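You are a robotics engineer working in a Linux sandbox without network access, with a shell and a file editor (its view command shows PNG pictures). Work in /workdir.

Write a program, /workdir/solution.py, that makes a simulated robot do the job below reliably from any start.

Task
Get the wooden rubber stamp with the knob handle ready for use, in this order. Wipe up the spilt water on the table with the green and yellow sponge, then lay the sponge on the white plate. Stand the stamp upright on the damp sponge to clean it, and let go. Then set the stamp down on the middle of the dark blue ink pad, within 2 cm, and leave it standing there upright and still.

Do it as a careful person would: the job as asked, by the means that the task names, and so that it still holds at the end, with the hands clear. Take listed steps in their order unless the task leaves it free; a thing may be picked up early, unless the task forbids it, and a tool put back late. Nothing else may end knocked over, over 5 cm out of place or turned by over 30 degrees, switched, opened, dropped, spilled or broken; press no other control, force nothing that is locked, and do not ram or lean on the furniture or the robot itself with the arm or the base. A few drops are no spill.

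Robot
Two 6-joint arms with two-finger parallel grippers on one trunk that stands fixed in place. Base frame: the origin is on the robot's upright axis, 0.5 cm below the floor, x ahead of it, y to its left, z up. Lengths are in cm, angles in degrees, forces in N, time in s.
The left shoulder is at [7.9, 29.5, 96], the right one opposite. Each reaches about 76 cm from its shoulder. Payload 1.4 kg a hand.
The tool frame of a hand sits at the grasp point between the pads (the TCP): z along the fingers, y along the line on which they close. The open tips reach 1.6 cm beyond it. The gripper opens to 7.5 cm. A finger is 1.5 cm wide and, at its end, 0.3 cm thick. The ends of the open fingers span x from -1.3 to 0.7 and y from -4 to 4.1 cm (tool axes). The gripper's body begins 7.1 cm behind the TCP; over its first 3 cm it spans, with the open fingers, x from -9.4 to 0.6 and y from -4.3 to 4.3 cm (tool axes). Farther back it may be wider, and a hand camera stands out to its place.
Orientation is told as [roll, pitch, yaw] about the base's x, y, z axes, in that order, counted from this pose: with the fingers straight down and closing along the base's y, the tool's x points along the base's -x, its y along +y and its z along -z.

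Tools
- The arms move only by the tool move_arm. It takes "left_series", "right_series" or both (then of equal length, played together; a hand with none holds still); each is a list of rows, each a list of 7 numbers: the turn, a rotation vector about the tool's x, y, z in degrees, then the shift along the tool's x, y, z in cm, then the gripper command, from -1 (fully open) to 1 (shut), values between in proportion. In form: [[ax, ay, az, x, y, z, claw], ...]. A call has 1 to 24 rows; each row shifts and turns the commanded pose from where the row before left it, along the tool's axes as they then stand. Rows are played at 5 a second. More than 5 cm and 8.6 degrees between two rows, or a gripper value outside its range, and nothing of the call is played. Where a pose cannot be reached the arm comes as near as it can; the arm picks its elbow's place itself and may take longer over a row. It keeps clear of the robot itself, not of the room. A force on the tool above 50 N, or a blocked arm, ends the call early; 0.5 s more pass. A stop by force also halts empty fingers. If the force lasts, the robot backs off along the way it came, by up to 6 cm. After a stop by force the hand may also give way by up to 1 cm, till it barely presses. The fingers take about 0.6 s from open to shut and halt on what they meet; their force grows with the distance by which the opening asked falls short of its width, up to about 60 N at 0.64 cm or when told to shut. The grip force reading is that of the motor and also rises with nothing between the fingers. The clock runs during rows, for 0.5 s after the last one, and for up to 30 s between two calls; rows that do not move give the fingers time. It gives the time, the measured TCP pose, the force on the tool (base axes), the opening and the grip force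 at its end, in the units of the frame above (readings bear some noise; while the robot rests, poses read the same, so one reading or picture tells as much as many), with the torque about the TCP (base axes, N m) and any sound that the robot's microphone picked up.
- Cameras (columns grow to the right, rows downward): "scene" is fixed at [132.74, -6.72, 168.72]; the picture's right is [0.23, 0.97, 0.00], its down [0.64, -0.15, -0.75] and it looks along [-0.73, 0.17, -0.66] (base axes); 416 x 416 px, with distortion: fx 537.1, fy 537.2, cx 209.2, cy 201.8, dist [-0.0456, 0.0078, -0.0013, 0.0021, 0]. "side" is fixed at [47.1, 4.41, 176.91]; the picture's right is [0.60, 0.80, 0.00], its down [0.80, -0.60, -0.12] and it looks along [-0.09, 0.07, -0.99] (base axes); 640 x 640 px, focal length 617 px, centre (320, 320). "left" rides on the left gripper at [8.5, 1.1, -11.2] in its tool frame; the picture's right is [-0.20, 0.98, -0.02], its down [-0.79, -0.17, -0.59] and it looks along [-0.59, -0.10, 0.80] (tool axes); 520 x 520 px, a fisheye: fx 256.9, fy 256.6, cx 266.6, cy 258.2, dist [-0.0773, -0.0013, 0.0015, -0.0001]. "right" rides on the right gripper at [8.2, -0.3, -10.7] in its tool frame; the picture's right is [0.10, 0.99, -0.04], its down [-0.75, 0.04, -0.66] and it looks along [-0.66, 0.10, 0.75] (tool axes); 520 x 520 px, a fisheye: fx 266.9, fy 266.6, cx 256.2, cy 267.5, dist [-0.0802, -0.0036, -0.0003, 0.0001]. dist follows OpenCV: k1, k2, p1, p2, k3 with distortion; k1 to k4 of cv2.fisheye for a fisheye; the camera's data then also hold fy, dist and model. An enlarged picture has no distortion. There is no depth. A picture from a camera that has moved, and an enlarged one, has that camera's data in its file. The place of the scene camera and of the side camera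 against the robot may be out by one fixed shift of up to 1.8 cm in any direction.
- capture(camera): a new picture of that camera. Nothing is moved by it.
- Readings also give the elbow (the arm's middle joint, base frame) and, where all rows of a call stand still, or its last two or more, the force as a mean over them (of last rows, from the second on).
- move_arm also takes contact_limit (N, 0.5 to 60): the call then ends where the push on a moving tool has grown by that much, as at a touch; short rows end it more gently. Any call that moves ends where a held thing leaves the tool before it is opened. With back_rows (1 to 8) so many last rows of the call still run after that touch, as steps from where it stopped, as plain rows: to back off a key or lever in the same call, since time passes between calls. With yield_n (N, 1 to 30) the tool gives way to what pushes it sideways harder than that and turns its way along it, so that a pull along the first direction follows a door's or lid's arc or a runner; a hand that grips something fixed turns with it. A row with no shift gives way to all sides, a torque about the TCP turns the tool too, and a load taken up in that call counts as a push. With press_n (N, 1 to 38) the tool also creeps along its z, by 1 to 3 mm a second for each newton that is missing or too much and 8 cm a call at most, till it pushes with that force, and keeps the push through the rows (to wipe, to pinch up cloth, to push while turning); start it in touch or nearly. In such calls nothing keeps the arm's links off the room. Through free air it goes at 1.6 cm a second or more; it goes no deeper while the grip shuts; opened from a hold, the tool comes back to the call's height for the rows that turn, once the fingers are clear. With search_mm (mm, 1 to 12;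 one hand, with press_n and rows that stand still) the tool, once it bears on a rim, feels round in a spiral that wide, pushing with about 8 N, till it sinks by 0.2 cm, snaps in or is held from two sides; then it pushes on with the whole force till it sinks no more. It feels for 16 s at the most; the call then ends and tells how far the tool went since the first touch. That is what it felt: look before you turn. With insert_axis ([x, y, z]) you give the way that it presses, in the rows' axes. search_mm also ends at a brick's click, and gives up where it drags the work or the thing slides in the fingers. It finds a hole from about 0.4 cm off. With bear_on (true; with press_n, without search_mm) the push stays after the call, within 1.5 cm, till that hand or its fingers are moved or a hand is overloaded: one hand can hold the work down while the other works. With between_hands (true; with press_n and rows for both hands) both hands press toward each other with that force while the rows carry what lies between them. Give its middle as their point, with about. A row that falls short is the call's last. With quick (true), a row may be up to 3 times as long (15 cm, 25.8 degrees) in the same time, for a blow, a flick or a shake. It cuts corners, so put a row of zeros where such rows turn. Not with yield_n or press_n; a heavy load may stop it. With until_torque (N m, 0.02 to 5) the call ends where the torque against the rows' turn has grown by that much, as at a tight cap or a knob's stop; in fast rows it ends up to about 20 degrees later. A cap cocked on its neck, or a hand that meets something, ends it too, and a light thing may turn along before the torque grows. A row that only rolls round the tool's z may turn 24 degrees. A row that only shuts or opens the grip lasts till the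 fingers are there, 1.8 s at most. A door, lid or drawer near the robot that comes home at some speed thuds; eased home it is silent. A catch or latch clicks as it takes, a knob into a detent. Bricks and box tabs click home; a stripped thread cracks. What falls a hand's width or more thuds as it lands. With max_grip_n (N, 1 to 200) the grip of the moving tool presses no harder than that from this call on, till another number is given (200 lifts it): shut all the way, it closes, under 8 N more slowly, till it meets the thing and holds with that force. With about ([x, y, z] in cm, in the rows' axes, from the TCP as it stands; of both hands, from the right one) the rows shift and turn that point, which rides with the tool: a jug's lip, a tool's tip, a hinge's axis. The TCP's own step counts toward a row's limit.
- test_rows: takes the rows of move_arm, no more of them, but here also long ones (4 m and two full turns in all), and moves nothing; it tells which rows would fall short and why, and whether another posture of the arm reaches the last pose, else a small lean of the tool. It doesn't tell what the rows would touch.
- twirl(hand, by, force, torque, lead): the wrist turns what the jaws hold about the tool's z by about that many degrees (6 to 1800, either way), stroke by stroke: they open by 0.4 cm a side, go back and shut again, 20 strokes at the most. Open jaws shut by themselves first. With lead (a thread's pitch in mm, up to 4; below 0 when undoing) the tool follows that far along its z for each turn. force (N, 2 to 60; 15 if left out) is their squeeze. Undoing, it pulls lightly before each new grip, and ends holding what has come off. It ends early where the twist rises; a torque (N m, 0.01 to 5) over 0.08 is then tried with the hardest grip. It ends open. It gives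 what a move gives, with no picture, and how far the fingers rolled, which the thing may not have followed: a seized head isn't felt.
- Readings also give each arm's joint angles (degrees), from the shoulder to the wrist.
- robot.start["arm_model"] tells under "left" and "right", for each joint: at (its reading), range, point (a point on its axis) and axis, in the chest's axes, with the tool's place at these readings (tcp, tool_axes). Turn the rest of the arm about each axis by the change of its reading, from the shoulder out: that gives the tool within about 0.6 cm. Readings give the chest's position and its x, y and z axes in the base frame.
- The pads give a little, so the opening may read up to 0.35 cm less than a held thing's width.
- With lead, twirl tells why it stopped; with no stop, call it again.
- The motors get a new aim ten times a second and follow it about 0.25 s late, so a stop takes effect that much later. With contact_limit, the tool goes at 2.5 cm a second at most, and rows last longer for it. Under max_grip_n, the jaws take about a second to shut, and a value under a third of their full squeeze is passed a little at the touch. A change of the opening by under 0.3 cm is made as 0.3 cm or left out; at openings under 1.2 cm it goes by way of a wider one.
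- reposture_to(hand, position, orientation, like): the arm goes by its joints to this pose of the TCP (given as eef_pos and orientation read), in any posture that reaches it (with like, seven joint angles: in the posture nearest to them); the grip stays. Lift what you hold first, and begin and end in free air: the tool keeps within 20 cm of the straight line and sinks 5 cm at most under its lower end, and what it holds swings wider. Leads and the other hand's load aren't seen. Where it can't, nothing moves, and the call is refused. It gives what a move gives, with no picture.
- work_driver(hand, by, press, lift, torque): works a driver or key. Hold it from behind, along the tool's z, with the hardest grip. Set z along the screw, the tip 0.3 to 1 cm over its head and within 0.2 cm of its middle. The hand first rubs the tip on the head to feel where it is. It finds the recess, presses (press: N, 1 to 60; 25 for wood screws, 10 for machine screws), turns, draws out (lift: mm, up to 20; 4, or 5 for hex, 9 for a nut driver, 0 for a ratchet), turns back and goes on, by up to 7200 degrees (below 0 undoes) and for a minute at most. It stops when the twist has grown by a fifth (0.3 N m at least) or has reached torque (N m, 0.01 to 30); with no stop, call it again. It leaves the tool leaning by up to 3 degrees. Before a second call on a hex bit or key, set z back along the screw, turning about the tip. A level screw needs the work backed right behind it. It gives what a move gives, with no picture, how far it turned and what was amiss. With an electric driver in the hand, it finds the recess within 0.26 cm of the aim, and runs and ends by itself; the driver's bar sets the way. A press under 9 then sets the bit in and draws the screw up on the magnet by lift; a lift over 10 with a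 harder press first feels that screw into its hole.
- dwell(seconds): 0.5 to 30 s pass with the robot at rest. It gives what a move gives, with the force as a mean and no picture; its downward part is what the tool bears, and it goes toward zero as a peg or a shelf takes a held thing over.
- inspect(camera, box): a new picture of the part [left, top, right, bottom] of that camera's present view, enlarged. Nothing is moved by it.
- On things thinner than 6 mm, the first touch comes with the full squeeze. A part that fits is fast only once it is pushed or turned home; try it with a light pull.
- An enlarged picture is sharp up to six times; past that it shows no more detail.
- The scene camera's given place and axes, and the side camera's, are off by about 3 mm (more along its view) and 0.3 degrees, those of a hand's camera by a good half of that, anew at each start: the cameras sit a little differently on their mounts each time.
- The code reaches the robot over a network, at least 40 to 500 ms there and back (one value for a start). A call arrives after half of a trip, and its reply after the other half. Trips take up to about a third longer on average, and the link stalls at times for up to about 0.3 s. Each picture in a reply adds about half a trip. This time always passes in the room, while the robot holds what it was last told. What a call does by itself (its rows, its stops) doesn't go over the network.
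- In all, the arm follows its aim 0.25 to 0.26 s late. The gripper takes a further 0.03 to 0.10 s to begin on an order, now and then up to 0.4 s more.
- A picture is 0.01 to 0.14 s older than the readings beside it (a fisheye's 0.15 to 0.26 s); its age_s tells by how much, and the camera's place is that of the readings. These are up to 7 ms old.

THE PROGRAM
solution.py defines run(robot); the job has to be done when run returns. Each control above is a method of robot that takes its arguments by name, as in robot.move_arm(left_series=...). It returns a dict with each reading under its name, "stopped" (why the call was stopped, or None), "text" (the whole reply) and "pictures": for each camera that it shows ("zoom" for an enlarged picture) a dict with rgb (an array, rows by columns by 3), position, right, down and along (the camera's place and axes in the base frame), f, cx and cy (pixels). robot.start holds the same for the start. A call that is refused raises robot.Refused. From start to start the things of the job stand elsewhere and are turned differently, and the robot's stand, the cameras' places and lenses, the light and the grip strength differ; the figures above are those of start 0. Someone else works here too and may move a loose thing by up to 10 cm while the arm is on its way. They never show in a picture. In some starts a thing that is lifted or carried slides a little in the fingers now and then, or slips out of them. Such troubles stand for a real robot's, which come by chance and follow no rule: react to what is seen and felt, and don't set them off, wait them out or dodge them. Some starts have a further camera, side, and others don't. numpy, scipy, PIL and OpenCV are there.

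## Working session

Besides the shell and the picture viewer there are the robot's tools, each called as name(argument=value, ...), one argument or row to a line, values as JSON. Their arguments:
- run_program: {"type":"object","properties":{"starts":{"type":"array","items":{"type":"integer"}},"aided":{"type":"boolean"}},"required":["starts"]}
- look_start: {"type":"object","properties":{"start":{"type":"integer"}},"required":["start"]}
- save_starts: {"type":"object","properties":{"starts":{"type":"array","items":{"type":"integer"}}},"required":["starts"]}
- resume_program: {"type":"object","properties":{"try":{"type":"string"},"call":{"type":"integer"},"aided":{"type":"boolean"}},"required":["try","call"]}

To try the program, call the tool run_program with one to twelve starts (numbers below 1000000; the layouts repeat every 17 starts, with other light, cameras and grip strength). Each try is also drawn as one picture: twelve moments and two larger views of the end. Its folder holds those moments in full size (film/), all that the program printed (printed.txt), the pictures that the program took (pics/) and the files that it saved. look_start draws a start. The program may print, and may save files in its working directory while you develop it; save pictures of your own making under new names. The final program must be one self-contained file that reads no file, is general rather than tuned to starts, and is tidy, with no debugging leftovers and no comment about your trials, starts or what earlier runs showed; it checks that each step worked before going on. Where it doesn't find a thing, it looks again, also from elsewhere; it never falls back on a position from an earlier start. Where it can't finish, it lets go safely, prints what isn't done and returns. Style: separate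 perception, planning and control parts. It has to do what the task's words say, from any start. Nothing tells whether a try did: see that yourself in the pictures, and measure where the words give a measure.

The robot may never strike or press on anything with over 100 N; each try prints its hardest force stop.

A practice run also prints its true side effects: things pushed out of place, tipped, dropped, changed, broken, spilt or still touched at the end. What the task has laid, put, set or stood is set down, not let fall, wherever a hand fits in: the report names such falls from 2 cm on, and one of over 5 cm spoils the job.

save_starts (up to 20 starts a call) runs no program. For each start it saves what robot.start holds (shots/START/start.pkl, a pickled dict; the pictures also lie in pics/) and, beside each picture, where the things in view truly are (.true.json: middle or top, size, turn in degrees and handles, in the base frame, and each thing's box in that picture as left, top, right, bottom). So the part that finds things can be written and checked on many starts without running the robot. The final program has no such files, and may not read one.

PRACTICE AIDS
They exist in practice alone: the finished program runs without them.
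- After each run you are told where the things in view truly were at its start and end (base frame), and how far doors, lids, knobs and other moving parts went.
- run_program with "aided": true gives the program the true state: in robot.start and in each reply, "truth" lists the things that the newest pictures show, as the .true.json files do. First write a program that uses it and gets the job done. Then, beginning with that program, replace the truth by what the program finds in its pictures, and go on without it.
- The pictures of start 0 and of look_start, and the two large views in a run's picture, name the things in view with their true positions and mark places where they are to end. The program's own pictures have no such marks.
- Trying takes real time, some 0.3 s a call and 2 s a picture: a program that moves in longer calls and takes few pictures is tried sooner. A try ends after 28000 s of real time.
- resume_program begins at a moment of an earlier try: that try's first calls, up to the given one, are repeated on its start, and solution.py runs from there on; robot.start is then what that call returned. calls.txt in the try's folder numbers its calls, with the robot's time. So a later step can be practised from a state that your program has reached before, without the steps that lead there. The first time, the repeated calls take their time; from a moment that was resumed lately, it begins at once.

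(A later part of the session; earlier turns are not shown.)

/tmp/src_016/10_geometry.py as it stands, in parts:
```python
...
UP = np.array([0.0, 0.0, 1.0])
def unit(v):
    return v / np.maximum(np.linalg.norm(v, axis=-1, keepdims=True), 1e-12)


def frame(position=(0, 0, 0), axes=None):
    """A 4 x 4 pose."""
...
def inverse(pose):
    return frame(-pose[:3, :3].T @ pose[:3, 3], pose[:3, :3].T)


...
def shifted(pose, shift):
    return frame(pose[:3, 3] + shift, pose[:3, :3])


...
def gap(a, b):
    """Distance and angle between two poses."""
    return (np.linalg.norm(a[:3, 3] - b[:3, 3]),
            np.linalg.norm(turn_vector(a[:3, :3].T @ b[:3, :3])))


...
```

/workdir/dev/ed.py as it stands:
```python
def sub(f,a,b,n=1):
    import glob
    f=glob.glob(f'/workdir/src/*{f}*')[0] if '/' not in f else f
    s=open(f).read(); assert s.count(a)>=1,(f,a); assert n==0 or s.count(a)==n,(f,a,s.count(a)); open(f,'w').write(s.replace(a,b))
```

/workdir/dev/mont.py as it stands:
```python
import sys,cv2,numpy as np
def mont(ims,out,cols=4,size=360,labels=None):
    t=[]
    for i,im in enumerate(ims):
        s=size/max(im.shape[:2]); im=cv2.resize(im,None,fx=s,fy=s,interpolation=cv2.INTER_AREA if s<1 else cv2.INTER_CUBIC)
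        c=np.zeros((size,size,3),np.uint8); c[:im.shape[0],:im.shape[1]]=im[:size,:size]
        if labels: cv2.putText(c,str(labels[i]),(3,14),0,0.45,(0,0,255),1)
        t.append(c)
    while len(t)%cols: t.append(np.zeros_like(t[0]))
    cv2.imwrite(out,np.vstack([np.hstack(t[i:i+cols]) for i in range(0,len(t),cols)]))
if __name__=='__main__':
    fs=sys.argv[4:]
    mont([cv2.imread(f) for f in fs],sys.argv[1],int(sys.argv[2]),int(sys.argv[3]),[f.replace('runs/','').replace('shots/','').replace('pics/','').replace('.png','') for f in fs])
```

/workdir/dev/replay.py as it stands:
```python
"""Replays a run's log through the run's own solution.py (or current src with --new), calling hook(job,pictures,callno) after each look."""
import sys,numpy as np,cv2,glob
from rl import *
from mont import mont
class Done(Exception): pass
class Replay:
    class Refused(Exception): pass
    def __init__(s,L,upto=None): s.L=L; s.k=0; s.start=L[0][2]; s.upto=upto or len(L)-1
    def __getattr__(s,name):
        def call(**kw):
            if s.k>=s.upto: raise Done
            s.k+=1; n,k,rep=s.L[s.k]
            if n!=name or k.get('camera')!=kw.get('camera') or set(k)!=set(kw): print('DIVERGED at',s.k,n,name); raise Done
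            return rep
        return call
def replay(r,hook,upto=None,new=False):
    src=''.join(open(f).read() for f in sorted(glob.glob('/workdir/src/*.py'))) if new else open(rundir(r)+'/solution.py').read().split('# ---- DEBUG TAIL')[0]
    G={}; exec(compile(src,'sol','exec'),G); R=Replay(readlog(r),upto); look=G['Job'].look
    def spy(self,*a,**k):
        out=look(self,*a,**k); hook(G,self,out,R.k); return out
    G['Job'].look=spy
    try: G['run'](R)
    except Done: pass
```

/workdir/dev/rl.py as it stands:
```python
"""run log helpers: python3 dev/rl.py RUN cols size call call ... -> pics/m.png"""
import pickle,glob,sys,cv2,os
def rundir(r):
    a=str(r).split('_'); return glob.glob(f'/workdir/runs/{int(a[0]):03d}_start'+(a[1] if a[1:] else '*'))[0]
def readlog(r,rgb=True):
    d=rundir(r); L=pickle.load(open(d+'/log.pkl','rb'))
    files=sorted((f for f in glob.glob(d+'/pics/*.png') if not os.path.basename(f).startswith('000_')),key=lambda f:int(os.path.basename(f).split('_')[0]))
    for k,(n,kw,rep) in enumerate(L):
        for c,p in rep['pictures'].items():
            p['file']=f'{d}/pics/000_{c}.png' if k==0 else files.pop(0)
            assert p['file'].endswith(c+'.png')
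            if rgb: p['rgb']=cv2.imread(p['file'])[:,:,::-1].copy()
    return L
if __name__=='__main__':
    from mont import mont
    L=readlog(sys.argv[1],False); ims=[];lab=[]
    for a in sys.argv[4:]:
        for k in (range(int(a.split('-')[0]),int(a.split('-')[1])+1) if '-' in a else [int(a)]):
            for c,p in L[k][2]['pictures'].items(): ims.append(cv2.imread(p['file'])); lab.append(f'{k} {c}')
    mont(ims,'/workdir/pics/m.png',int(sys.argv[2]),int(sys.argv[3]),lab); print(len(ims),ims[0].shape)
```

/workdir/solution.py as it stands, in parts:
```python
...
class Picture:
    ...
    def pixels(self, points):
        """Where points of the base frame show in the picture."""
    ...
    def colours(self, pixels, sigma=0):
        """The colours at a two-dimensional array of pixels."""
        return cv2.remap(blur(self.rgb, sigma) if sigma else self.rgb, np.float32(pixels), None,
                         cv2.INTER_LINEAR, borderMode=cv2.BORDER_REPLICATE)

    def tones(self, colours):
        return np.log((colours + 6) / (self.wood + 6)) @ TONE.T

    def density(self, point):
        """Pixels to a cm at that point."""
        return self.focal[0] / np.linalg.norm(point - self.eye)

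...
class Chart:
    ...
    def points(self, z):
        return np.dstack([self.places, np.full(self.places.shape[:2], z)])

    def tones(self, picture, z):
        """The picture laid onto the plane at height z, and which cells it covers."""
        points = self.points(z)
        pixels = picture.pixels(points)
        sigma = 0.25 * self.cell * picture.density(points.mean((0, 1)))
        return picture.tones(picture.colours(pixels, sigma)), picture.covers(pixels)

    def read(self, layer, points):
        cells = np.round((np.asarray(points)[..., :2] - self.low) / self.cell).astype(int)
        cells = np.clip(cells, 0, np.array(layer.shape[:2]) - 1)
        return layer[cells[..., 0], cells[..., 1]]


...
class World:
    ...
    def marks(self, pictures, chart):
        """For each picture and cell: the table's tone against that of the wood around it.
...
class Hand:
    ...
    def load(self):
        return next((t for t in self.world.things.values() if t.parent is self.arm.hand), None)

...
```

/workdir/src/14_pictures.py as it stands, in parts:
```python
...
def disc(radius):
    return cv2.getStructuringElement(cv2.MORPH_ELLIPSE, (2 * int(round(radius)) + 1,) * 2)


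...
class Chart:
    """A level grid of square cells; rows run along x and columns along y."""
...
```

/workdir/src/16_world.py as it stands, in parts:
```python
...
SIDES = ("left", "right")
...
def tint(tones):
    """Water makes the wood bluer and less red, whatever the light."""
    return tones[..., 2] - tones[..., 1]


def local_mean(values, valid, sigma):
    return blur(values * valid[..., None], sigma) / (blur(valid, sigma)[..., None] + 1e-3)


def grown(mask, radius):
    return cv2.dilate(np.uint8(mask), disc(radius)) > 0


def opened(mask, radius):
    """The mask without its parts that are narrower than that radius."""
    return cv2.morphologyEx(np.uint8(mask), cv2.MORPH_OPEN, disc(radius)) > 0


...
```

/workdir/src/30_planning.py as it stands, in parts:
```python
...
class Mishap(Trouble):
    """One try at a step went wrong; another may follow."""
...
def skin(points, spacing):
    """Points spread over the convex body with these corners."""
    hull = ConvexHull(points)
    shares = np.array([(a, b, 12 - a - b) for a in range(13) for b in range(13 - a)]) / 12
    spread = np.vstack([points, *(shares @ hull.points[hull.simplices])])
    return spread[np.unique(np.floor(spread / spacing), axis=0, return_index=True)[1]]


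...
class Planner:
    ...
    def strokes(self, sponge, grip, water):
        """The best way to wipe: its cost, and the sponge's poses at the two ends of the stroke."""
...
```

View /workdir/runs/017_start227/film.png

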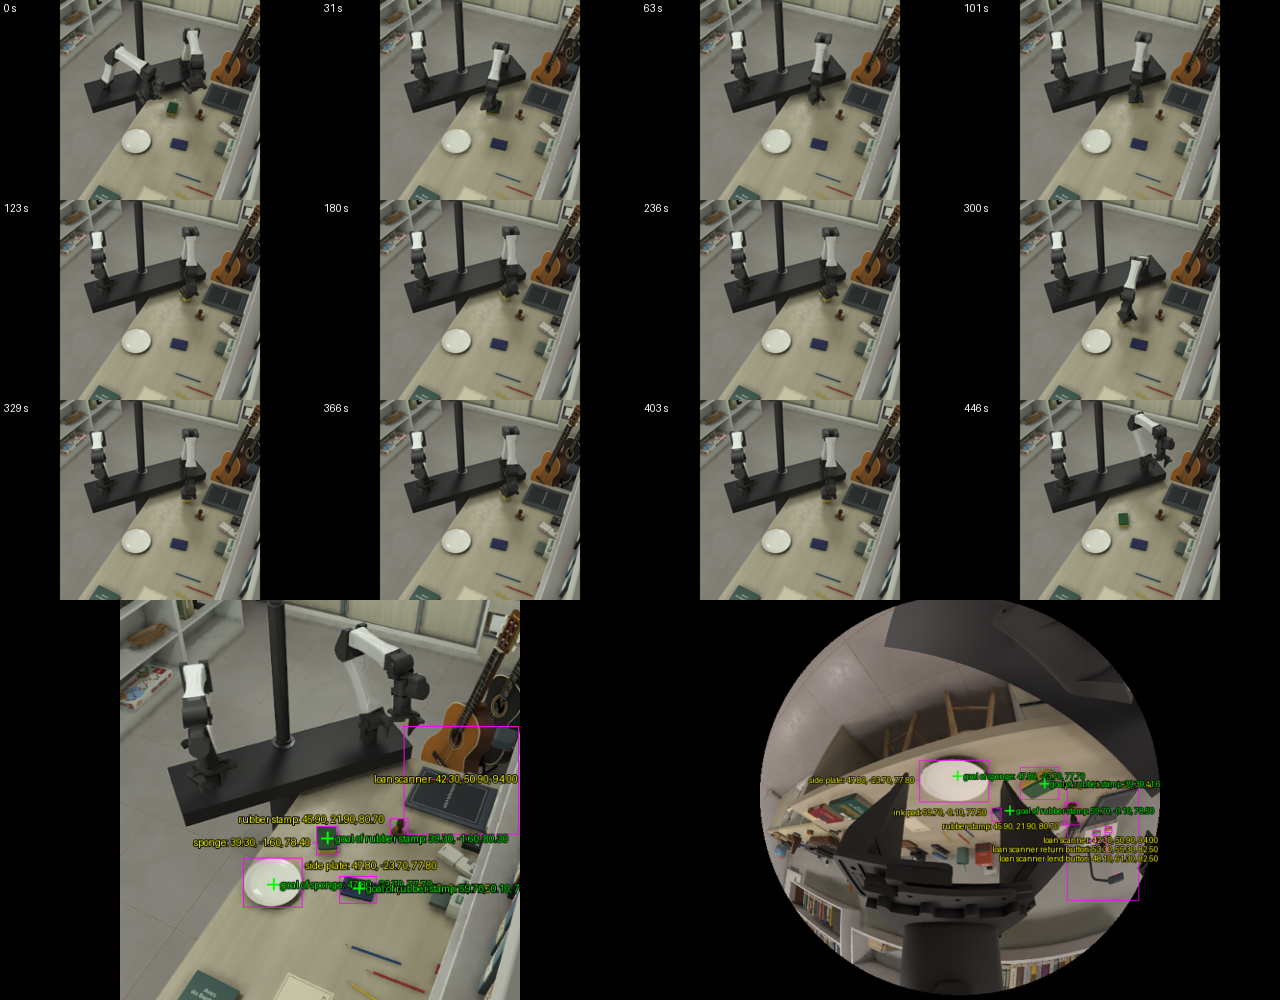

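```bash
cd /workdir/dev && cat > t28.py <<'EOF'
"""collect the tint layers at the survey and at each dryness check of logged runs -> /tmp/wet/RUN.pkl"""
import sys,io,contextlib,pickle,os,copy
from replay import *
from multiprocessing import Pool
def f(r):
    src=open(rundir(r)+'/solution.py').read()
    G={}; exec(compile(src,'sol','exec'),G); L=readlog(r); O=G['World']; out=[]; wl=O.water_left; mt=O.map_table
    T=open(rundir(r)+'/debug.txt').read().splitlines(); last=[int(T[i-1].split()[1][:-1]) for i,l in enumerate(T) if 'water left' in l]
    if not last: return
    R=Replay(L,last[-1])
    def rec(W,pics,puddle,left):
        ch=G['Chart'](puddle.min(0)-9,puddle.max(0)+9,.25); pts=ch.points(W.table)
        out.append(dict(k=R.k,layers=W.marks(pics,ch),puddle=puddle,low=ch.low,left=left,pts=pts,rgb=[p.colours(p.pixels(pts)) for p in pics],tones=[ch.tones(p,W.table)[0] for p in pics],eye=[p.eye for p in pics],dens=[p.density(puddle.mean(0)) for p in pics],names=[[k for k,c in W.cameras.items() if c is p.camera][0]+('' if p.dist.any() or p.focal[0]<700 else 'Z') for p in pics]))
    def a(W,pics,puddle): o=wl(W,pics,puddle); rec(W,pics,puddle,o[0]); return o
    def b(W,pics):
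        o=mt(W,pics)
        if len(o): rec(W,pics,o,o)
        return o
    O.water_left=a; O.map_table=b
    with contextlib.redirect_stdout(io.StringIO()):
        try: G['_run'](G['_Spy'](R))
        except Done: pass
    pickle.dump(out,open(f'/tmp/wet/{r}.pkl','wb')); return r,len(out)
if __name__=='__main__':
    os.makedirs('/tmp/wet',exist_ok=True); print(Pool(2).map(f,sys.argv[1:],1))
EOF
cat > t29.py <<'EOF'
import sys,pickle,numpy as np,cv2
from mont import mont
ims=[];lab=[]
for a in sys.argv[1:]:
    r,*ii=a.split(':'); D=pickle.load(open(f'/tmp/wet/{r}.pkl','rb'))
    for i in ii:
        d=D[int(i)]; t=d['layers'][...,2]-d['layers'][...,1]; n=0
        for j,name in enumerate(d['names']):
            if name+'Z' in d['names'] or t[j].count()<500: continue
            ims.append(np.uint8(np.clip(d['rgb'][j][...,::-1]*170/np.percentile(d['rgb'][j],80),0,255))); lab.append(f"{r}:{i} {name}")
            im=cv2.applyColorMap(np.uint8(np.clip(t[j].filled(0)/.1*127+128,0,255)),cv2.COLORMAP_JET); im[np.ma.getmaskarray(t[j])]=0; ims.append(im); lab.append(str(len(d['left']))); n+=2
        while n%8: ims.append(np.zeros((9,9,3),np.uint8)); lab.append(''); n+=1
mont(ims,'/workdir/pics/m.png',8,190,lab)
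EOF
OMP_NUM_THREADS=1 python3 t28.py 17_227 17_219 17_253 && python3 t29.py 17_227:0:1:2 17_219:0:1:2 17_253:1:3
```

```text
[('17_227', 11), ('17_219', 3), ('17_253', 4)]
```

View /workdir/pics/m.png

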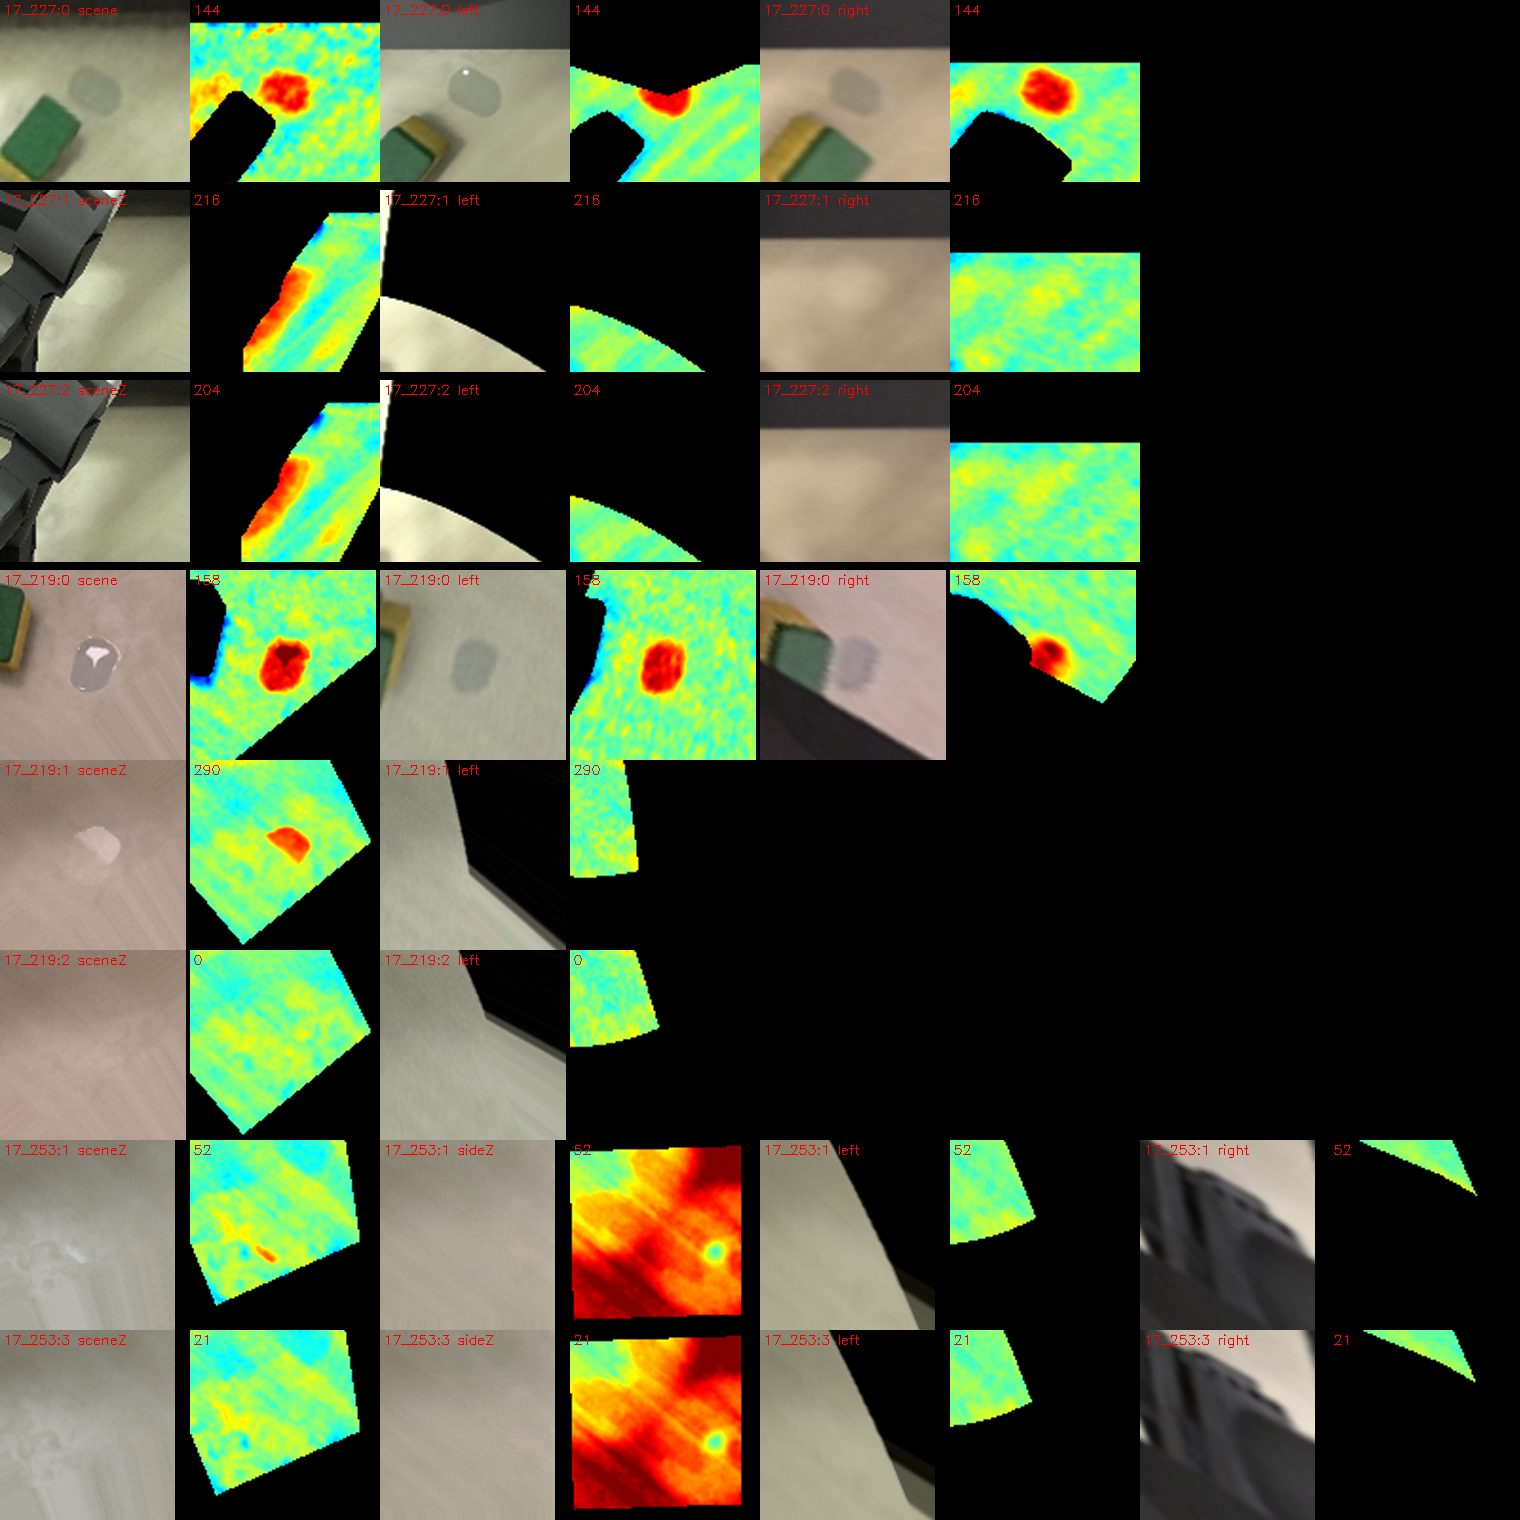

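```bash
cd /workdir && for r in 219 253; do grep -m9 "wipe>move\|wipe>travel\|water left\|wipe>lift" runs/017_start$r/debug.txt | sed 's/><genexpr>//' | cut -c1-140; done; grep "look" runs/017_start219/debug.txt | cut -c1-140 | sed -n 4,8p; cd dev; python3 - <<'EOF'
import pickle,numpy as np
for r in ('17_219','17_253'):
    D=pickle.load(open(f'/tmp/wet/{r}.pkl','rb'))
    for d in D[:2]: print(r,d['k'],d['left'].min(0).round(1),d['left'].max(0).round(1),d['left'].mean(0).round(1))
EOF
for f in ../runs/01[37]*/debug.txt; do echo $(basename $(dirname $f)) $(grep -m5 "wipe>move" $f | sed 's/.* e\[\(.*\)\] T\([0-9]*\) F\[\(.*\)\].*/\1 \3/' | awk '{printf "%s/%s ",$3,$6}') $(grep -m1 "water left" $f | cut -d' ' -f6); done
```

```text
35 t33 l wipe>travel n7 p[59.33 14.55 81.38] e[-0.12 -0.35  0.38] T29 F[-4.6, 0.7, 1.2] o4.94 g4.7 
39 t36 l wipe>move n7 p[59.88 14.92 78.18] e[ 0.2  -0.49  1.37] T29 F[0.3, -1.6, 3.6] o4.94 g4.4 
40 t40 l wipe>move n14 p[60.68 24.45 77.84] e[ 0.99 -1.49  1.01] T29 F[4.4, -2.7, 1.2] o4.94 g4.8 
41 t43 l wipe>move n12 p[60.43 15.88 78.16] e[0.75 0.47 1.35] T29 F[-6.3, 4.1, 2.5] o4.94 g4.4 
42 t46 l wipe>move n13 p[60.8  24.43 77.87] e[ 1.11 -1.51  1.04] T29 F[5.0, -2.4, 1.8] o4.94 g4.8 
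43 t49 l wipe>move n12 p[60.5  15.98 78.1 ] e[0.82 0.57 1.29] T29 F[-7.3, 3.5, 2.2] o4.94 g4.5 
44 t51 l wipe>lift>raise_aim n7 p[59.45 15.87 81.22] e[-0.23  0.46 -1.21] T29 F[-0.1, 1.3, -2.7] o4.94 g4.3 
   water left 290 shown 1.0 puddle [59.   21.67 75.49] 39.5
55 t62 l wipe>travel n15 p[55.98 15.52 81.46] e[-0.07 -0.2   0.39] T28 F[-6.9, 1.4, -0.5] o4.94 g4.0 
46 t36 l wipe>travel n7 p[59.16 15.02 81.41] e[ 0.03 -0.32  0.55] T27 F[-7.7, 1.7, 0.5] o4.9 g4.7 
52 t39 l wipe>move n7 p[59.58 15.27 77.86] e[ 0.25 -0.41  1.43] T28 F[-2.5, -0.1, 3.3] o4.9 g5.2 
53 t42 l wipe>move n13 p[60.45 23.63 77.53] e[ 1.1  -1.56  1.07] T27 F[-0.6, -2.1, 2.2] o4.9 g5.4 
54 t45 l wipe>move n11 p[60.16 16.22 77.77] e[0.83 0.54 1.34] T28 F[-6.6, 2.5, 2.6] o4.9 g4.7 
55 t48 l wipe>move n12 p[60.41 23.8  77.58] e[ 1.06 -1.39  1.12] T27 F[-0.1, -1.7, 2.4] o4.9 g5.5 
56 t51 l wipe>move n11 p[60.2  16.27 77.8 ] e[0.87 0.59 1.37] T28 F[-2.6, 2.1, 2.3] o4.9 g5.5 
57 t53 l wipe>lift>raise_aim n7 p[59.03 15.98 80.95] e[-0.3   0.3  -1.08] T28 F[2.5, -0.2, -2.1] o4.88 g5.0 
   water left 52 shown 1.0 puddle [59.14 21.73 75.12] 36.5
72 t66 l wipe>travel n16 p[59.65 12.91 81.42] e[ 0.06 -0.21  0.49] T28 F[-7.7, 2.6, 0.0] o4.88 g5.1 
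   look 33: pla 0.00 | pad 0.72 | spo* 0.77 [54.6  9.6 79.1] z1.9 tilt 1/ | sta 0.81 cpu 1.1
   look 38: pla 0.76 | pad 0.87 | spo* 0.82 [58.7 15.6 79.7] z2.6 tilt 1/ | sta 0.96 cpu 0.3
   look 47: pla 0.76 | pad 0.88 | spo* 0.74 [58.7 17.1 79.3] z2.0 tilt 2/ | sta 0.96 cpu 0.4
   look 53: pla 0.89 | pad 0.88 | spo* 0.82 [40.5  2.1 79.4] z2.2 tilt 1/ | sta 0.93 cpu 1.1
   look 58: pla 0.76 | pad 0.70 | spo* 0.79 [55.5 16.8 80.2] z3.0 tilt 1/ | sta 0.95 cpu 1.0
17_219 14 [55.5 18.5 75.5] [62.5 25.  75.5] [59.  21.7 75.5]
17_219 53 [55.2 19.5 75.5] [60.  25.2 75.5] [57.3 22.6 75.5]
17_253 20 [55.5 19.  75.1] [63.  24.5 75.1] [59.1 21.7 75.1]
17_253 70 [60.2 19.  75.1] [62.8 21.8 75.1] [61.5 20.2 75.1]
013_start107 1.68/4.3 1.58/2.4 1.71/2.8 1.6/2.6 1.69/2.2 0
013_start110 1.59/4.6 1.5/2.0 1.59/4.6 1.53/3.2 1.63/2.4 0
013_start112 1.49/4.9 1.65/3.4 1.35/2.5 1.65/3.9 1.41/2.8 0
013_start114 1.82/2.8 1.64/1.6 1.72/2.9 1.62/2.7 1.73/2.9 0
013_start116 1.46/4.2 1.52/3.0 1.3/2.0 1.56/2.5 1.32/2.4 0
013_start126 1.41/5.1 1.36/1.1 1.43/3.8 1.38/1.5 1.41/4.3 0
013_start128 1.64/4.5 1.39/3.0 1.64/1.6 1.44/1.4 1.61/3.3 23
013_start134 1.63/4.0 1.29/1.7 1.57/1.3 1.27/1.5 1.62/3.1 0
013_start137 1.56/4.2 1.75/4.3 1.64/2.9 1.79/3.4 1.65/1.9 0
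013_start140 0.76/6.3 0.77/5.3 0.51/4.4 0.68/4.3 0.45/5.1 0
013_start145 1.58/4.7 1.4/2.5 1.58/1.4 1.39/2.6 1.58/3.1 0
013_start151 1.39/4.3 1.51/4.9 1.24/2.9 1.54/3.2 1.32/1.5 0
017_start206 1.81/5.3 1.67/2.7 1.9/3.5 1.68/1.9 1.88/1.8 0
017_start208 0.58/4.4 0.75/1.3 0.55/4.2 0.34/4.6 0.49/4.8 0
017_start211 0.64/8.5 0.3/7.2 0.6/2.6 0.27/7.0 0.59/2.4 0
017_start214 1.31/5.3 1.69/4.5 1.25/1.3 1.66/4.4 1.24/1.5 0
017_start217 1.82/2.8 1.54/2.1 1.8/2.1 1.5/0.8 1.75/3.4 0
017_start219 1.37/3.6 1.01/1.2 1.35/2.5 1.04/1.8 1.29/2.2 290
017_start221 0.5/7.1 0.62/3.0 0.47/4.0 0.58/3.8 0.46/6.7 0
017_start227 0.47/6.5 0.43/6.2 0.4/2.3 0.47/4.6 0.34/2.9 216
017_start230 1.47/3.5 1.26/2.4 1.54/0.9 1.32/1.9 1.52/3.6 0
017_start237 1.71/3.7 1.75/3.8 1.52/2.9 1.79/3.2 1.48/3.2 0
017_start245 0.73/9.3 0.74/4.7 0.57/6.7 0.83/3.7 0.55/6.5 0
017_start253 1.43/3.3 1.07/2.2 1.34/2.6 1.12/2.4 1.37/2.3 52
```

```bash
cd /workdir && python3 dev/rl.py 17_219 3 480 38 47 58 46 51 57
```

```text
6 (520, 520, 3)
```

View /workdir/pics/m.png

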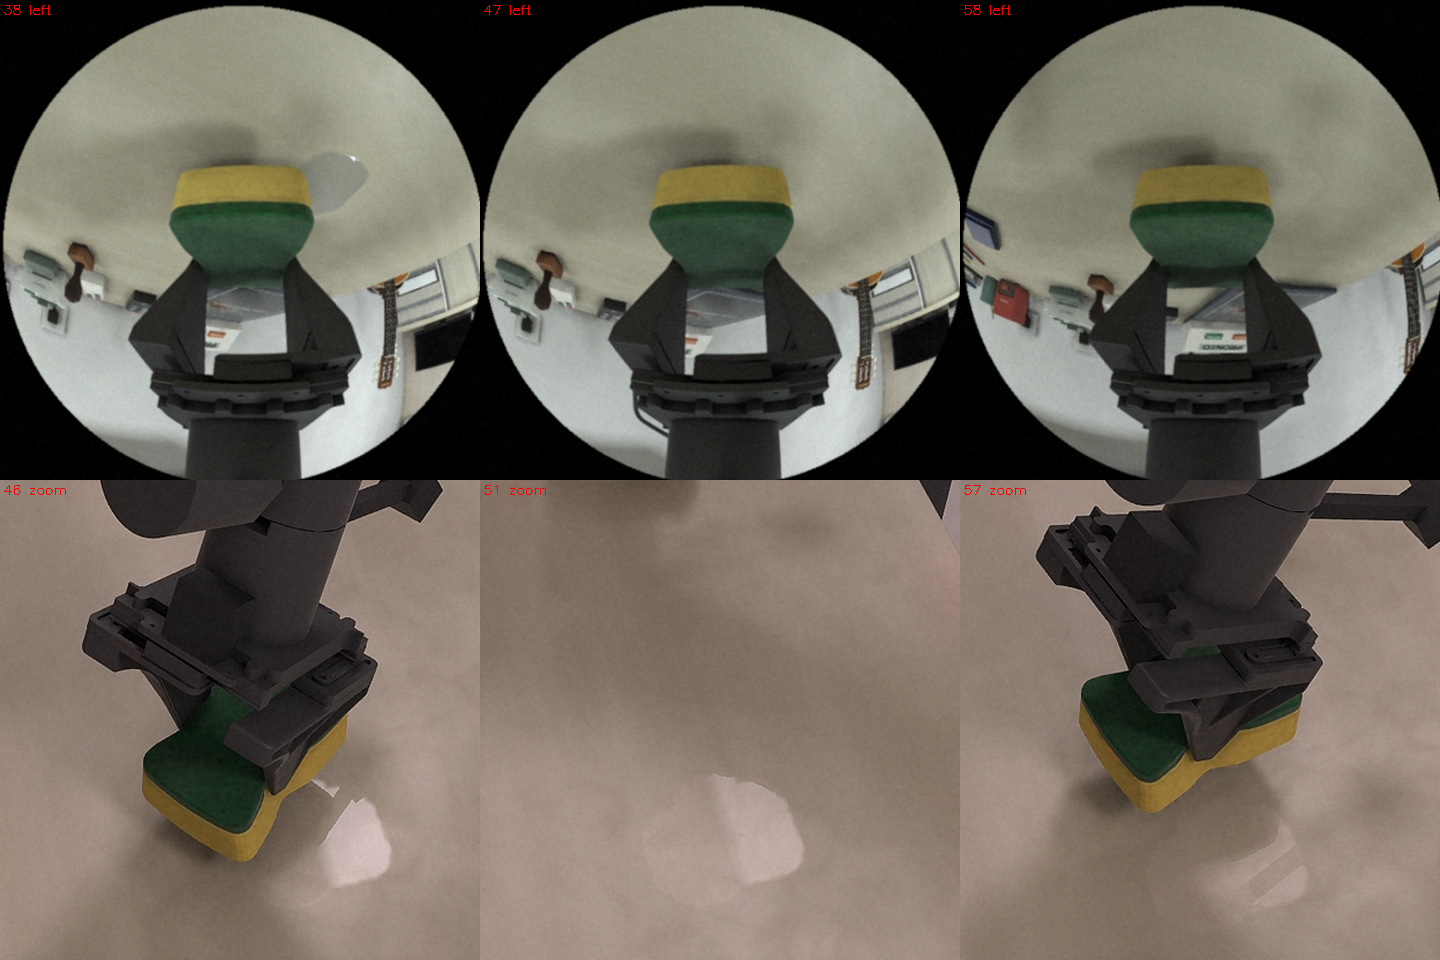

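```bash
cd /workdir/dev && R=$(for d in ../runs/0*; do [ -f $d/log.pkl ] && grep -q "def marks" $d/solution.py && grep -q "water left" $d/debug.txt && basename $d | sed 's/^0*//; s/start//'; done); echo $R; OMP_NUM_THREADS=1 timeout 570 python3 t28.py $R | tail -3 | cut -c1-300; ls /tmp/wet | wc -l
```

```text
9_10 9_11 9_12 9_13 9_14 9_15 9_16 9_4 9_5 9_6 9_8 9_9 10_100 10_101 10_102 10_103 10_104 10_105 10_106 10_108 10_109 10_111 10_113 10_115 13_107 13_110 13_112 13_114 13_116 13_126 13_128 13_134 13_137 13_140 13_145 13_151 15_1 15_10 15_12 15_134 15_14 15_16 15_3 15_7 16_1 16_11 16_12 16_14 16_3 16_5 16_7 16_8 17_206 17_208 17_211 17_214 17_217 17_219 17_221 17_227 17_230 17_237 17_245 17_253
[('9_10', 2), ('9_11', 2), ('9_12', 2), ('9_13', 11), ('9_14', 2), ('9_15', 3), ('9_16', 2), ('9_4', 2), ('9_5', 2), ('9_6', 3), ('9_8', 2), ('9_9', 3), ('10_100', 2), ('10_101', 2), ('10_102', 2), ('10_103', 2), ('10_104', 2), ('10_105', 2), ('10_106', 2), ('10_108', 2), ('10_109', 2), ('10_111', 2
64grep: ../runs/006_start3/debug.txt: No such file or directory
grep: ../runs/007_start3/debug.txt: No such file or directory
grep: ../runs/008_start0/debug.txt: No such file or directory
grep: ../runs/008_start1/debug.txt: No such file or directory
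grep: ../runs/008_start15/debug.txt: No such file or directory
grep: ../runs/008_start2/debug.txt: No such file or directory
grep: ../runs/008_start6/debug.txt: No such file or directory
grep: ../runs/008_start7/debug.txt: No such file or directory
```

```bash
cd /workdir/dev && cat > t30.py <<'EOF'
from lib import *
D={os.path.basename(f)[:-4]:pickle.load(open(f,'rb')) for f in sorted(glob.glob('/tmp/wet/*.pkl'))}
def cells(d,p): c=np.round((p[:,:2]-d['low'])/.25).astype(int); m=np.zeros(d['pts'].shape[:2],bool); m[c[:,0],c[:,1]]=1; return m
if __name__=='__main__':
    im=np.full((600,900,3),255,np.uint8)
    def pt(l,t): return (int(450+l*1000),int(500-t*3000))
    for l in np.arange(-.4,.41,.1): cv2.line(im,pt(l,-1),pt(l,1),(220,)*3); cv2.putText(im,f'{l:.1f}',pt(l,-.02),0,.4,(0,0,0))
    for t in np.arange(0,.17,.02): cv2.line(im,pt(-1,t),pt(1,t),(220,)*3); cv2.putText(im,f'{t:.2f}',pt(-.44,t),0,.4,(0,0,0))
    for r,ds in D.items():
        for d in ds:
            real=d['left'] is d['puddle']
            if len(d['left'])<9: continue
            m=cells(d,d['left']); m=cv2.erode(np.uint8(grown(m,1.5)),disc(4))>0 if real else m
            for j,n in enumerate(d['names']):
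                v=d['layers'][j][m]
                if v[:,0].count()>.4*m.sum(): v=np.ma.median(v,0); cv2.circle(im,pt(v[0],tint(v)),3,(255,0,0) if real else (0,0,255),-1 if n in SIDES else 1)
        if len(ds)>2: print(r,[len(d['left']) for d in ds],end='; ')
    cv2.imwrite('/workdir/pics/m.png',im)
EOF
python3 t30.py
```

```text
13_128 [146, 23, 0]; 16_8 [141, 10, 0]; 17_219 [158, 290, 0]; 17_227 [144, 216, 204, 183, 170, 183, 169, 172, 170, 160, 180]; 17_253 [146, 52, 11, 21]; 9_13 [155, 261, 245, 223, 222, 196, 219, 190, 192, 192, 164]; 9_15 [151, 0, 0]; 9_6 [161, 21, 0]; 9_9 [142, 131, 89]; 
```

View /workdir/pics/m.png

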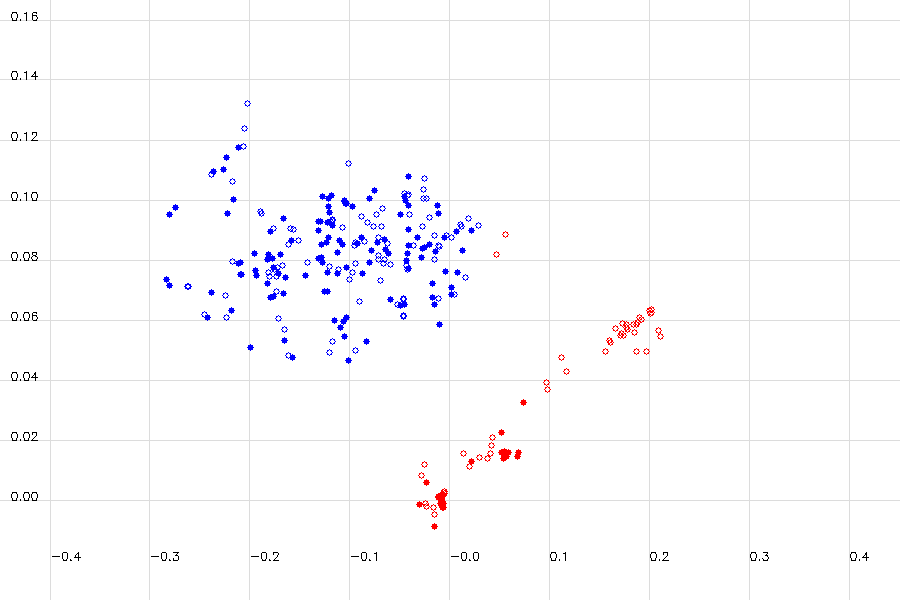

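```bash
cd /workdir/dev && cat > t31.py <<'EOF'
from t30 import *
def wetness(t,k=.4): return tint(t)-k*np.maximum(t[...,0],0)
def marks(d,gate,it):
    out=[]
    for tones,l in zip(d['tones'],d['layers']):
        shown=~np.ma.getmaskarray(l)[...,0]
        tones=local_mean(tones,shown,.8)
        wood=shown&(abs(gate(tones)+.02)<.1)&(tones[...,0]>-.9)
        for _ in range(3):
            ex=tones-local_mean(tones,wood,12); wood&=it(ex)<.025
        out.append(np.where(shown[...,None],ex,np.nan))
    return np.ma.masked_invalid(out)
for name,gate,it,fin,th in (('old',tint,tint,tint,.025),('fin',tint,tint,wetness,.025),('gate+fin',wetness,tint,wetness,.025),('all',wetness,wetness,wetness,.025),('all',wetness,wetness,wetness,.015)):
    rec=[];fp=[]
    for r,ds in D.items():
        for i,d in enumerate(ds[:3]):
            t=fin(marks(d,gate,it)); wet=opened(((t.mean(0)>th)&(t.min(0)>.01)).filled(False),1); m=cells(d,d['puddle'])
            if d['left'] is d['puddle']: rec.append(wet[m].mean())
            else:
                n=(wet&grown(m,6)).sum()
                if n: fp.append(f'{r}:{i}={n}')
    print(name,th,'recall',np.percentile(rec,[0,10,50]),*fp)
EOF
python3 t31.py
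```

```text
old 0.025 recall [0.91 0.93 1.  ] 10_102:1=5 13_128:1=23 16_8:1=10 17_219:1=290 17_227:1=216 17_227:2=204 17_253:1=52 17_253:2=12 9_13:1=51 9_6:1=21
fin 0.025 recall [0.85 0.9  0.99] 9_13:1=51
gate+fin 0.025 recall [0.85 0.9  0.99] 9_13:1=51
all 0.025 recall [0.84 0.9  0.99] 9_13:1=51
all 0.015 recall [0.9  0.94 0.99] 10_113:1=13 13_107:1=15 16_11:1=21 9_11:1=24 9_13:1=159
```

```bash
cd /workdir/dev && python3 t29.py 9_13:0:1:2 9_9:1 && python3 - <<'EOF'
from ed import sub
sub('world','''        """The wet points in and round the former puddle, and which of its own points are shown."""
        chart = Chart(puddle.min(0) - 9, puddle.max(0) + 9, 0.25)
        tints = tint(self.marks(pictures, chart))
''','''        """The wet points in and round the former puddle, and which of its own points are shown.

        A sheen on the wood is bluish like water, but only as far as it is also lighter.
        """
        chart = Chart(puddle.min(0) - 9, puddle.max(0) + 9, DROP_SIZE)
        layers = self.marks(pictures, chart)
        tints = tint(layers) - 0.4 * np.maximum(layers[..., 0], 0)
''')
sub('world','''# in front of the robot
''','''# in front of the robot
DROP_SIZE = 0.25  # the spacing of the points at which the wiped table is checked
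''')
sub('control','''        """Looks for water that is left. A speck that has outlasted a wipe of its own is none."""
''','''        """Looks for water that is left. A small mark that outlasts a wipe of its own is a stain."""
''')
sub('control','''            stain = self.water is not self.puddle and len(self.water) / 2 < len(left) < 40
            if len(left) > 8 and not stain:
''','''            unchanged = self.water is not self.puddle and len(left) > len(self.water) / 2
            if len(left) * DROP_SIZE ** 2 > (STAIN_AREA if unchanged else DRY_AREA):
''')
sub('control','''a thing may rest
''','''a thing may rest
DRY_AREA, STAIN_AREA = 0.5, 6.0  # square cm
''')
sub('planning','''        cost = cost + self.cost(poses @ grip, sponge).max(1)
        fine = np.isfinite(cost)
        if fine.any():
            crowding = self.crowding(np.vstack(poses[fine]), skin(sponge.points, 2), sponge)
            cost[fine] += crowding.reshape(-1, 3).max(1)
        return cost.min(), poses[cost.argmin(), ::2]
''','''        cost = cost + self.rubbing(sponge, grip, poses)
        return cost.min(), poses[cost.argmin()]

    def rubbing(self, sponge, grip, strokes):
        """The cost of each stroke, given by the sponge's poses at its start, middle and end."""
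        cost = self.cost(strokes @ grip, sponge).max(1)
        fine = np.isfinite(cost)
        if fine.any():
            crowding = self.crowding(np.vstack(strokes[fine]), skin(sponge.points, 2), sponge)
            cost[fine] += crowding.reshape(-1, 3).max(1)
        return cost

    def zigzag(self, sponge, grip, stroke):
        """The tool's poses to and fro along the stroke and, if there is room, beside it."""
        aside = unit(np.cross(UP, stroke[-1, :3, 3] - stroke[0, :3, 3]))
        lanes = np.array([frame(shift * aside) @ stroke for shift in (0, 1.3, -1.3)])
        cost = self.rubbing(sponge, grip, lanes)
        lanes[cost > cost[0] + 1] = stroke
        return [stroke[0] @ grip] + [lane[end] @ grip for lane in lanes for end in (-1, 0)]
''')
sub('planning','''    def strokes(self, sponge, grip, water):
        """The best way to wipe: its cost, and the sponge's poses at the two ends of the stroke."""''','''    def stroke(self, sponge, grip, water):
        """The cost of the best stroke across the water, and the sponge's poses along it."""''')
sub('control','planner.strokes(self.sponge, grip,','planner.stroke(self.sponge, grip,')
sub('control','''        cost, ends = hand.planner.strokes(''','''        cost, stroke = hand.planner.stroke(''')
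sub('control','shifted(ends[0] @','shifted(stroke[0] @')
sub('control','''        if gap(self.sponge.pose, ends[0])[1] > 12:
            raise Mishap("the sponge has turned in the fingers")
        near, far = ends @ inverse(self.sponge.local)
        for goal in (near, far, near, far, near):
''','''        if gap(self.sponge.pose, stroke[0])[1] > 12:
            raise Mishap("the sponge has turned in the fingers")
        for goal in hand.planner.zigzag(self.sponge, inverse(self.sponge.local), stroke):
''')
EOF
cd ..; grep -B12 -A22 "look 242" runs/017_start211/debug.txt | sed 's/_spy_sd>//;s/_spy_take>//;s/><genexpr>//' | cut -c1-170
```

```text
   look 217: pla 0.95 | pad 0.93 | spo 0.97 | sta 0.87 cpu 0.6
218 t219 l take>move n5 p[ 45.36 -21.66  91.18] e[-0.04  0.21 -0.26] T55 F[-1.8, 1.3, 0.0] o7.46 g0.1 
   look 223: pla 0.93 | pad 0.93 | spo 0.97 | sta 0.86 cpu 0.7
224 t222 l take>creep n2 p[ 45.49 -21.9   91.32] e[ 0.04  0.25 -0.08] T56 F[-3.3, 6.0, 0.2] o7.46 g0.0 
225 t224 l take>creep n5 p[ 45.48 -22.15  89.5 ] e[-0.12  0.42 -0.37] T56 F[-2.8, 5.5, 0.3] o7.46 g0.1 
226 t225 l take>creep n4 p[ 45.86 -22.56  88.76] e[-0.17  0.47 -0.15] T56 F[-1.9, 4.2, 1.2] o7.46 g0.1 
227 t226 l take>creep n2 p[ 45.99 -22.81  88.39] e[-0.08  0.33 -0.21] T56 F[-7.2, 9.8, -0.3] o7.46 g0.1 
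228 t229 l take>grip n6 p[ 46.04 -22.87  88.42] e[-0.03  0.27 -0.18] T56 F[-2.22, 3.66, 0.32] o2.81 g50.6 
229 t230 l take>lift>raise_aim n5 p[ 45.83 -22.6   90.08] e[-0.24  0.54 -1.87] T56 F[-4.2, 4.9, -2.7] o2.81 g50.0 
   look 234: pla 0.90 | pad 0.93 | spo 0.97 | sta* 0.90 [ 47.2 -20.9  85.7] z5.4 tilt 1/ cpu 0.6
236 t237 l set_down>carry>travel n13 p[48.51 -4.13 85.3 ] e[-0.72  0.26 -1.95] T55 F[5.1, -4.6, -3.4] o2.81 g49.9 
237 t240 l set_down>carry>travel n13 p[52.04 15.36 86.99] e[-0.59  0.17 -1.63] T55 F[4.6, -1.7, -2.0] o2.81 g50.3 
   look 242: pla 0.90 | pad 0.77 | spo 0.82 [ 46.  -20.5  78.5] z0.5 tilt 0/ | sta* 0.91 [52.4 15.5 82.9] z2.4 tilt 3/ cpu 1.2
243 t244 l set_down>move n3 p[51.88 16.03 86.32] e[-0.4   0.16 -0.79] T56 F[2.2, -0.8, -0.3] o2.81 g50.4 
244 t245 l set_down>creep n3 p[52.12 15.97 86.52] e[-0.51  0.23 -0.95] T57 F[0.6, -0.7, -0.2] o2.81 g50.5 
245 t246 l set_down>lower>raise_aim n2 p[52.17 15.91 86.27] e[-0.46  0.17 -0.55] T57 F[0.2, -0.9, 2.1] o2.81 g50.1 
246 t248 l set_down>lower>raise_aim n2 p[52.15 15.97 85.77] e[-0.48  0.23 -0.62] T57 F[1.5, -0.8, 2.0] o2.81 g50.4 
247 t249 l set_down>lower>raise_aim n2 p[52.29 15.85 85.79] e[-0.34  0.11 -0.3 ] T57 F[-0.1, -0.4, 2.2] o2.81 g50.1 
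248 t250 l set_down>lower>raise_aim n2 p[52.54 15.78 85.84] e[-0.09  0.04  0.05] T57 F[-0.3, -1.2, 2.5] o2.81 g50.5 
249 t251 l set_down>lower>raise_aim n2 p[52.75 15.72 85.86] e[ 0.12 -0.02  0.37] T57 F[0.0, -0.6, 2.8] o2.81 g49.7 
   look 254: pla 0.85 | pad 0.84 [53.5 15.8 77.1] z0.0 tilt 0/ | spo 0.86 | sta* 0.65 [53.8 15.2 82.1] z1.5 tilt 10/ cpu 4.0
255 t258 l set_down>let_go>grip n6 p[52.48 15.77 85.25] e[-0.15  0.03 -0.24] T57 F[-0.65, -0.06, 1.79] o7.5 g0.0 
256 t260 l set_down>let_go>move n8 p[50.29 16.43 90.9 ] e[-0.08 -0.17 -1.05] T57 F[3.8, -1.5, -2.9] o7.5 g0.1 
258 t264 l set_down>park>travel n14 p[22.87 33.35 99.99] e[-0.17  0.02 -0.7 ] T27 F[0.5, -2.2, -4.6] o7.5 g0.1 
   look 264: pla 0.84 | pad 0.93 | spo 0.97 | sta 0.82 [53.6 15.7 81.9] z1.5 tilt 1/ cpu 0.8
   look 271: pla 0.84 | pad 0.92 | spo 0.97 | sta 0.80 cpu 0.8
Done: the table is dry, the sponge is on the plate and the stamp stands on the ink pad.
```

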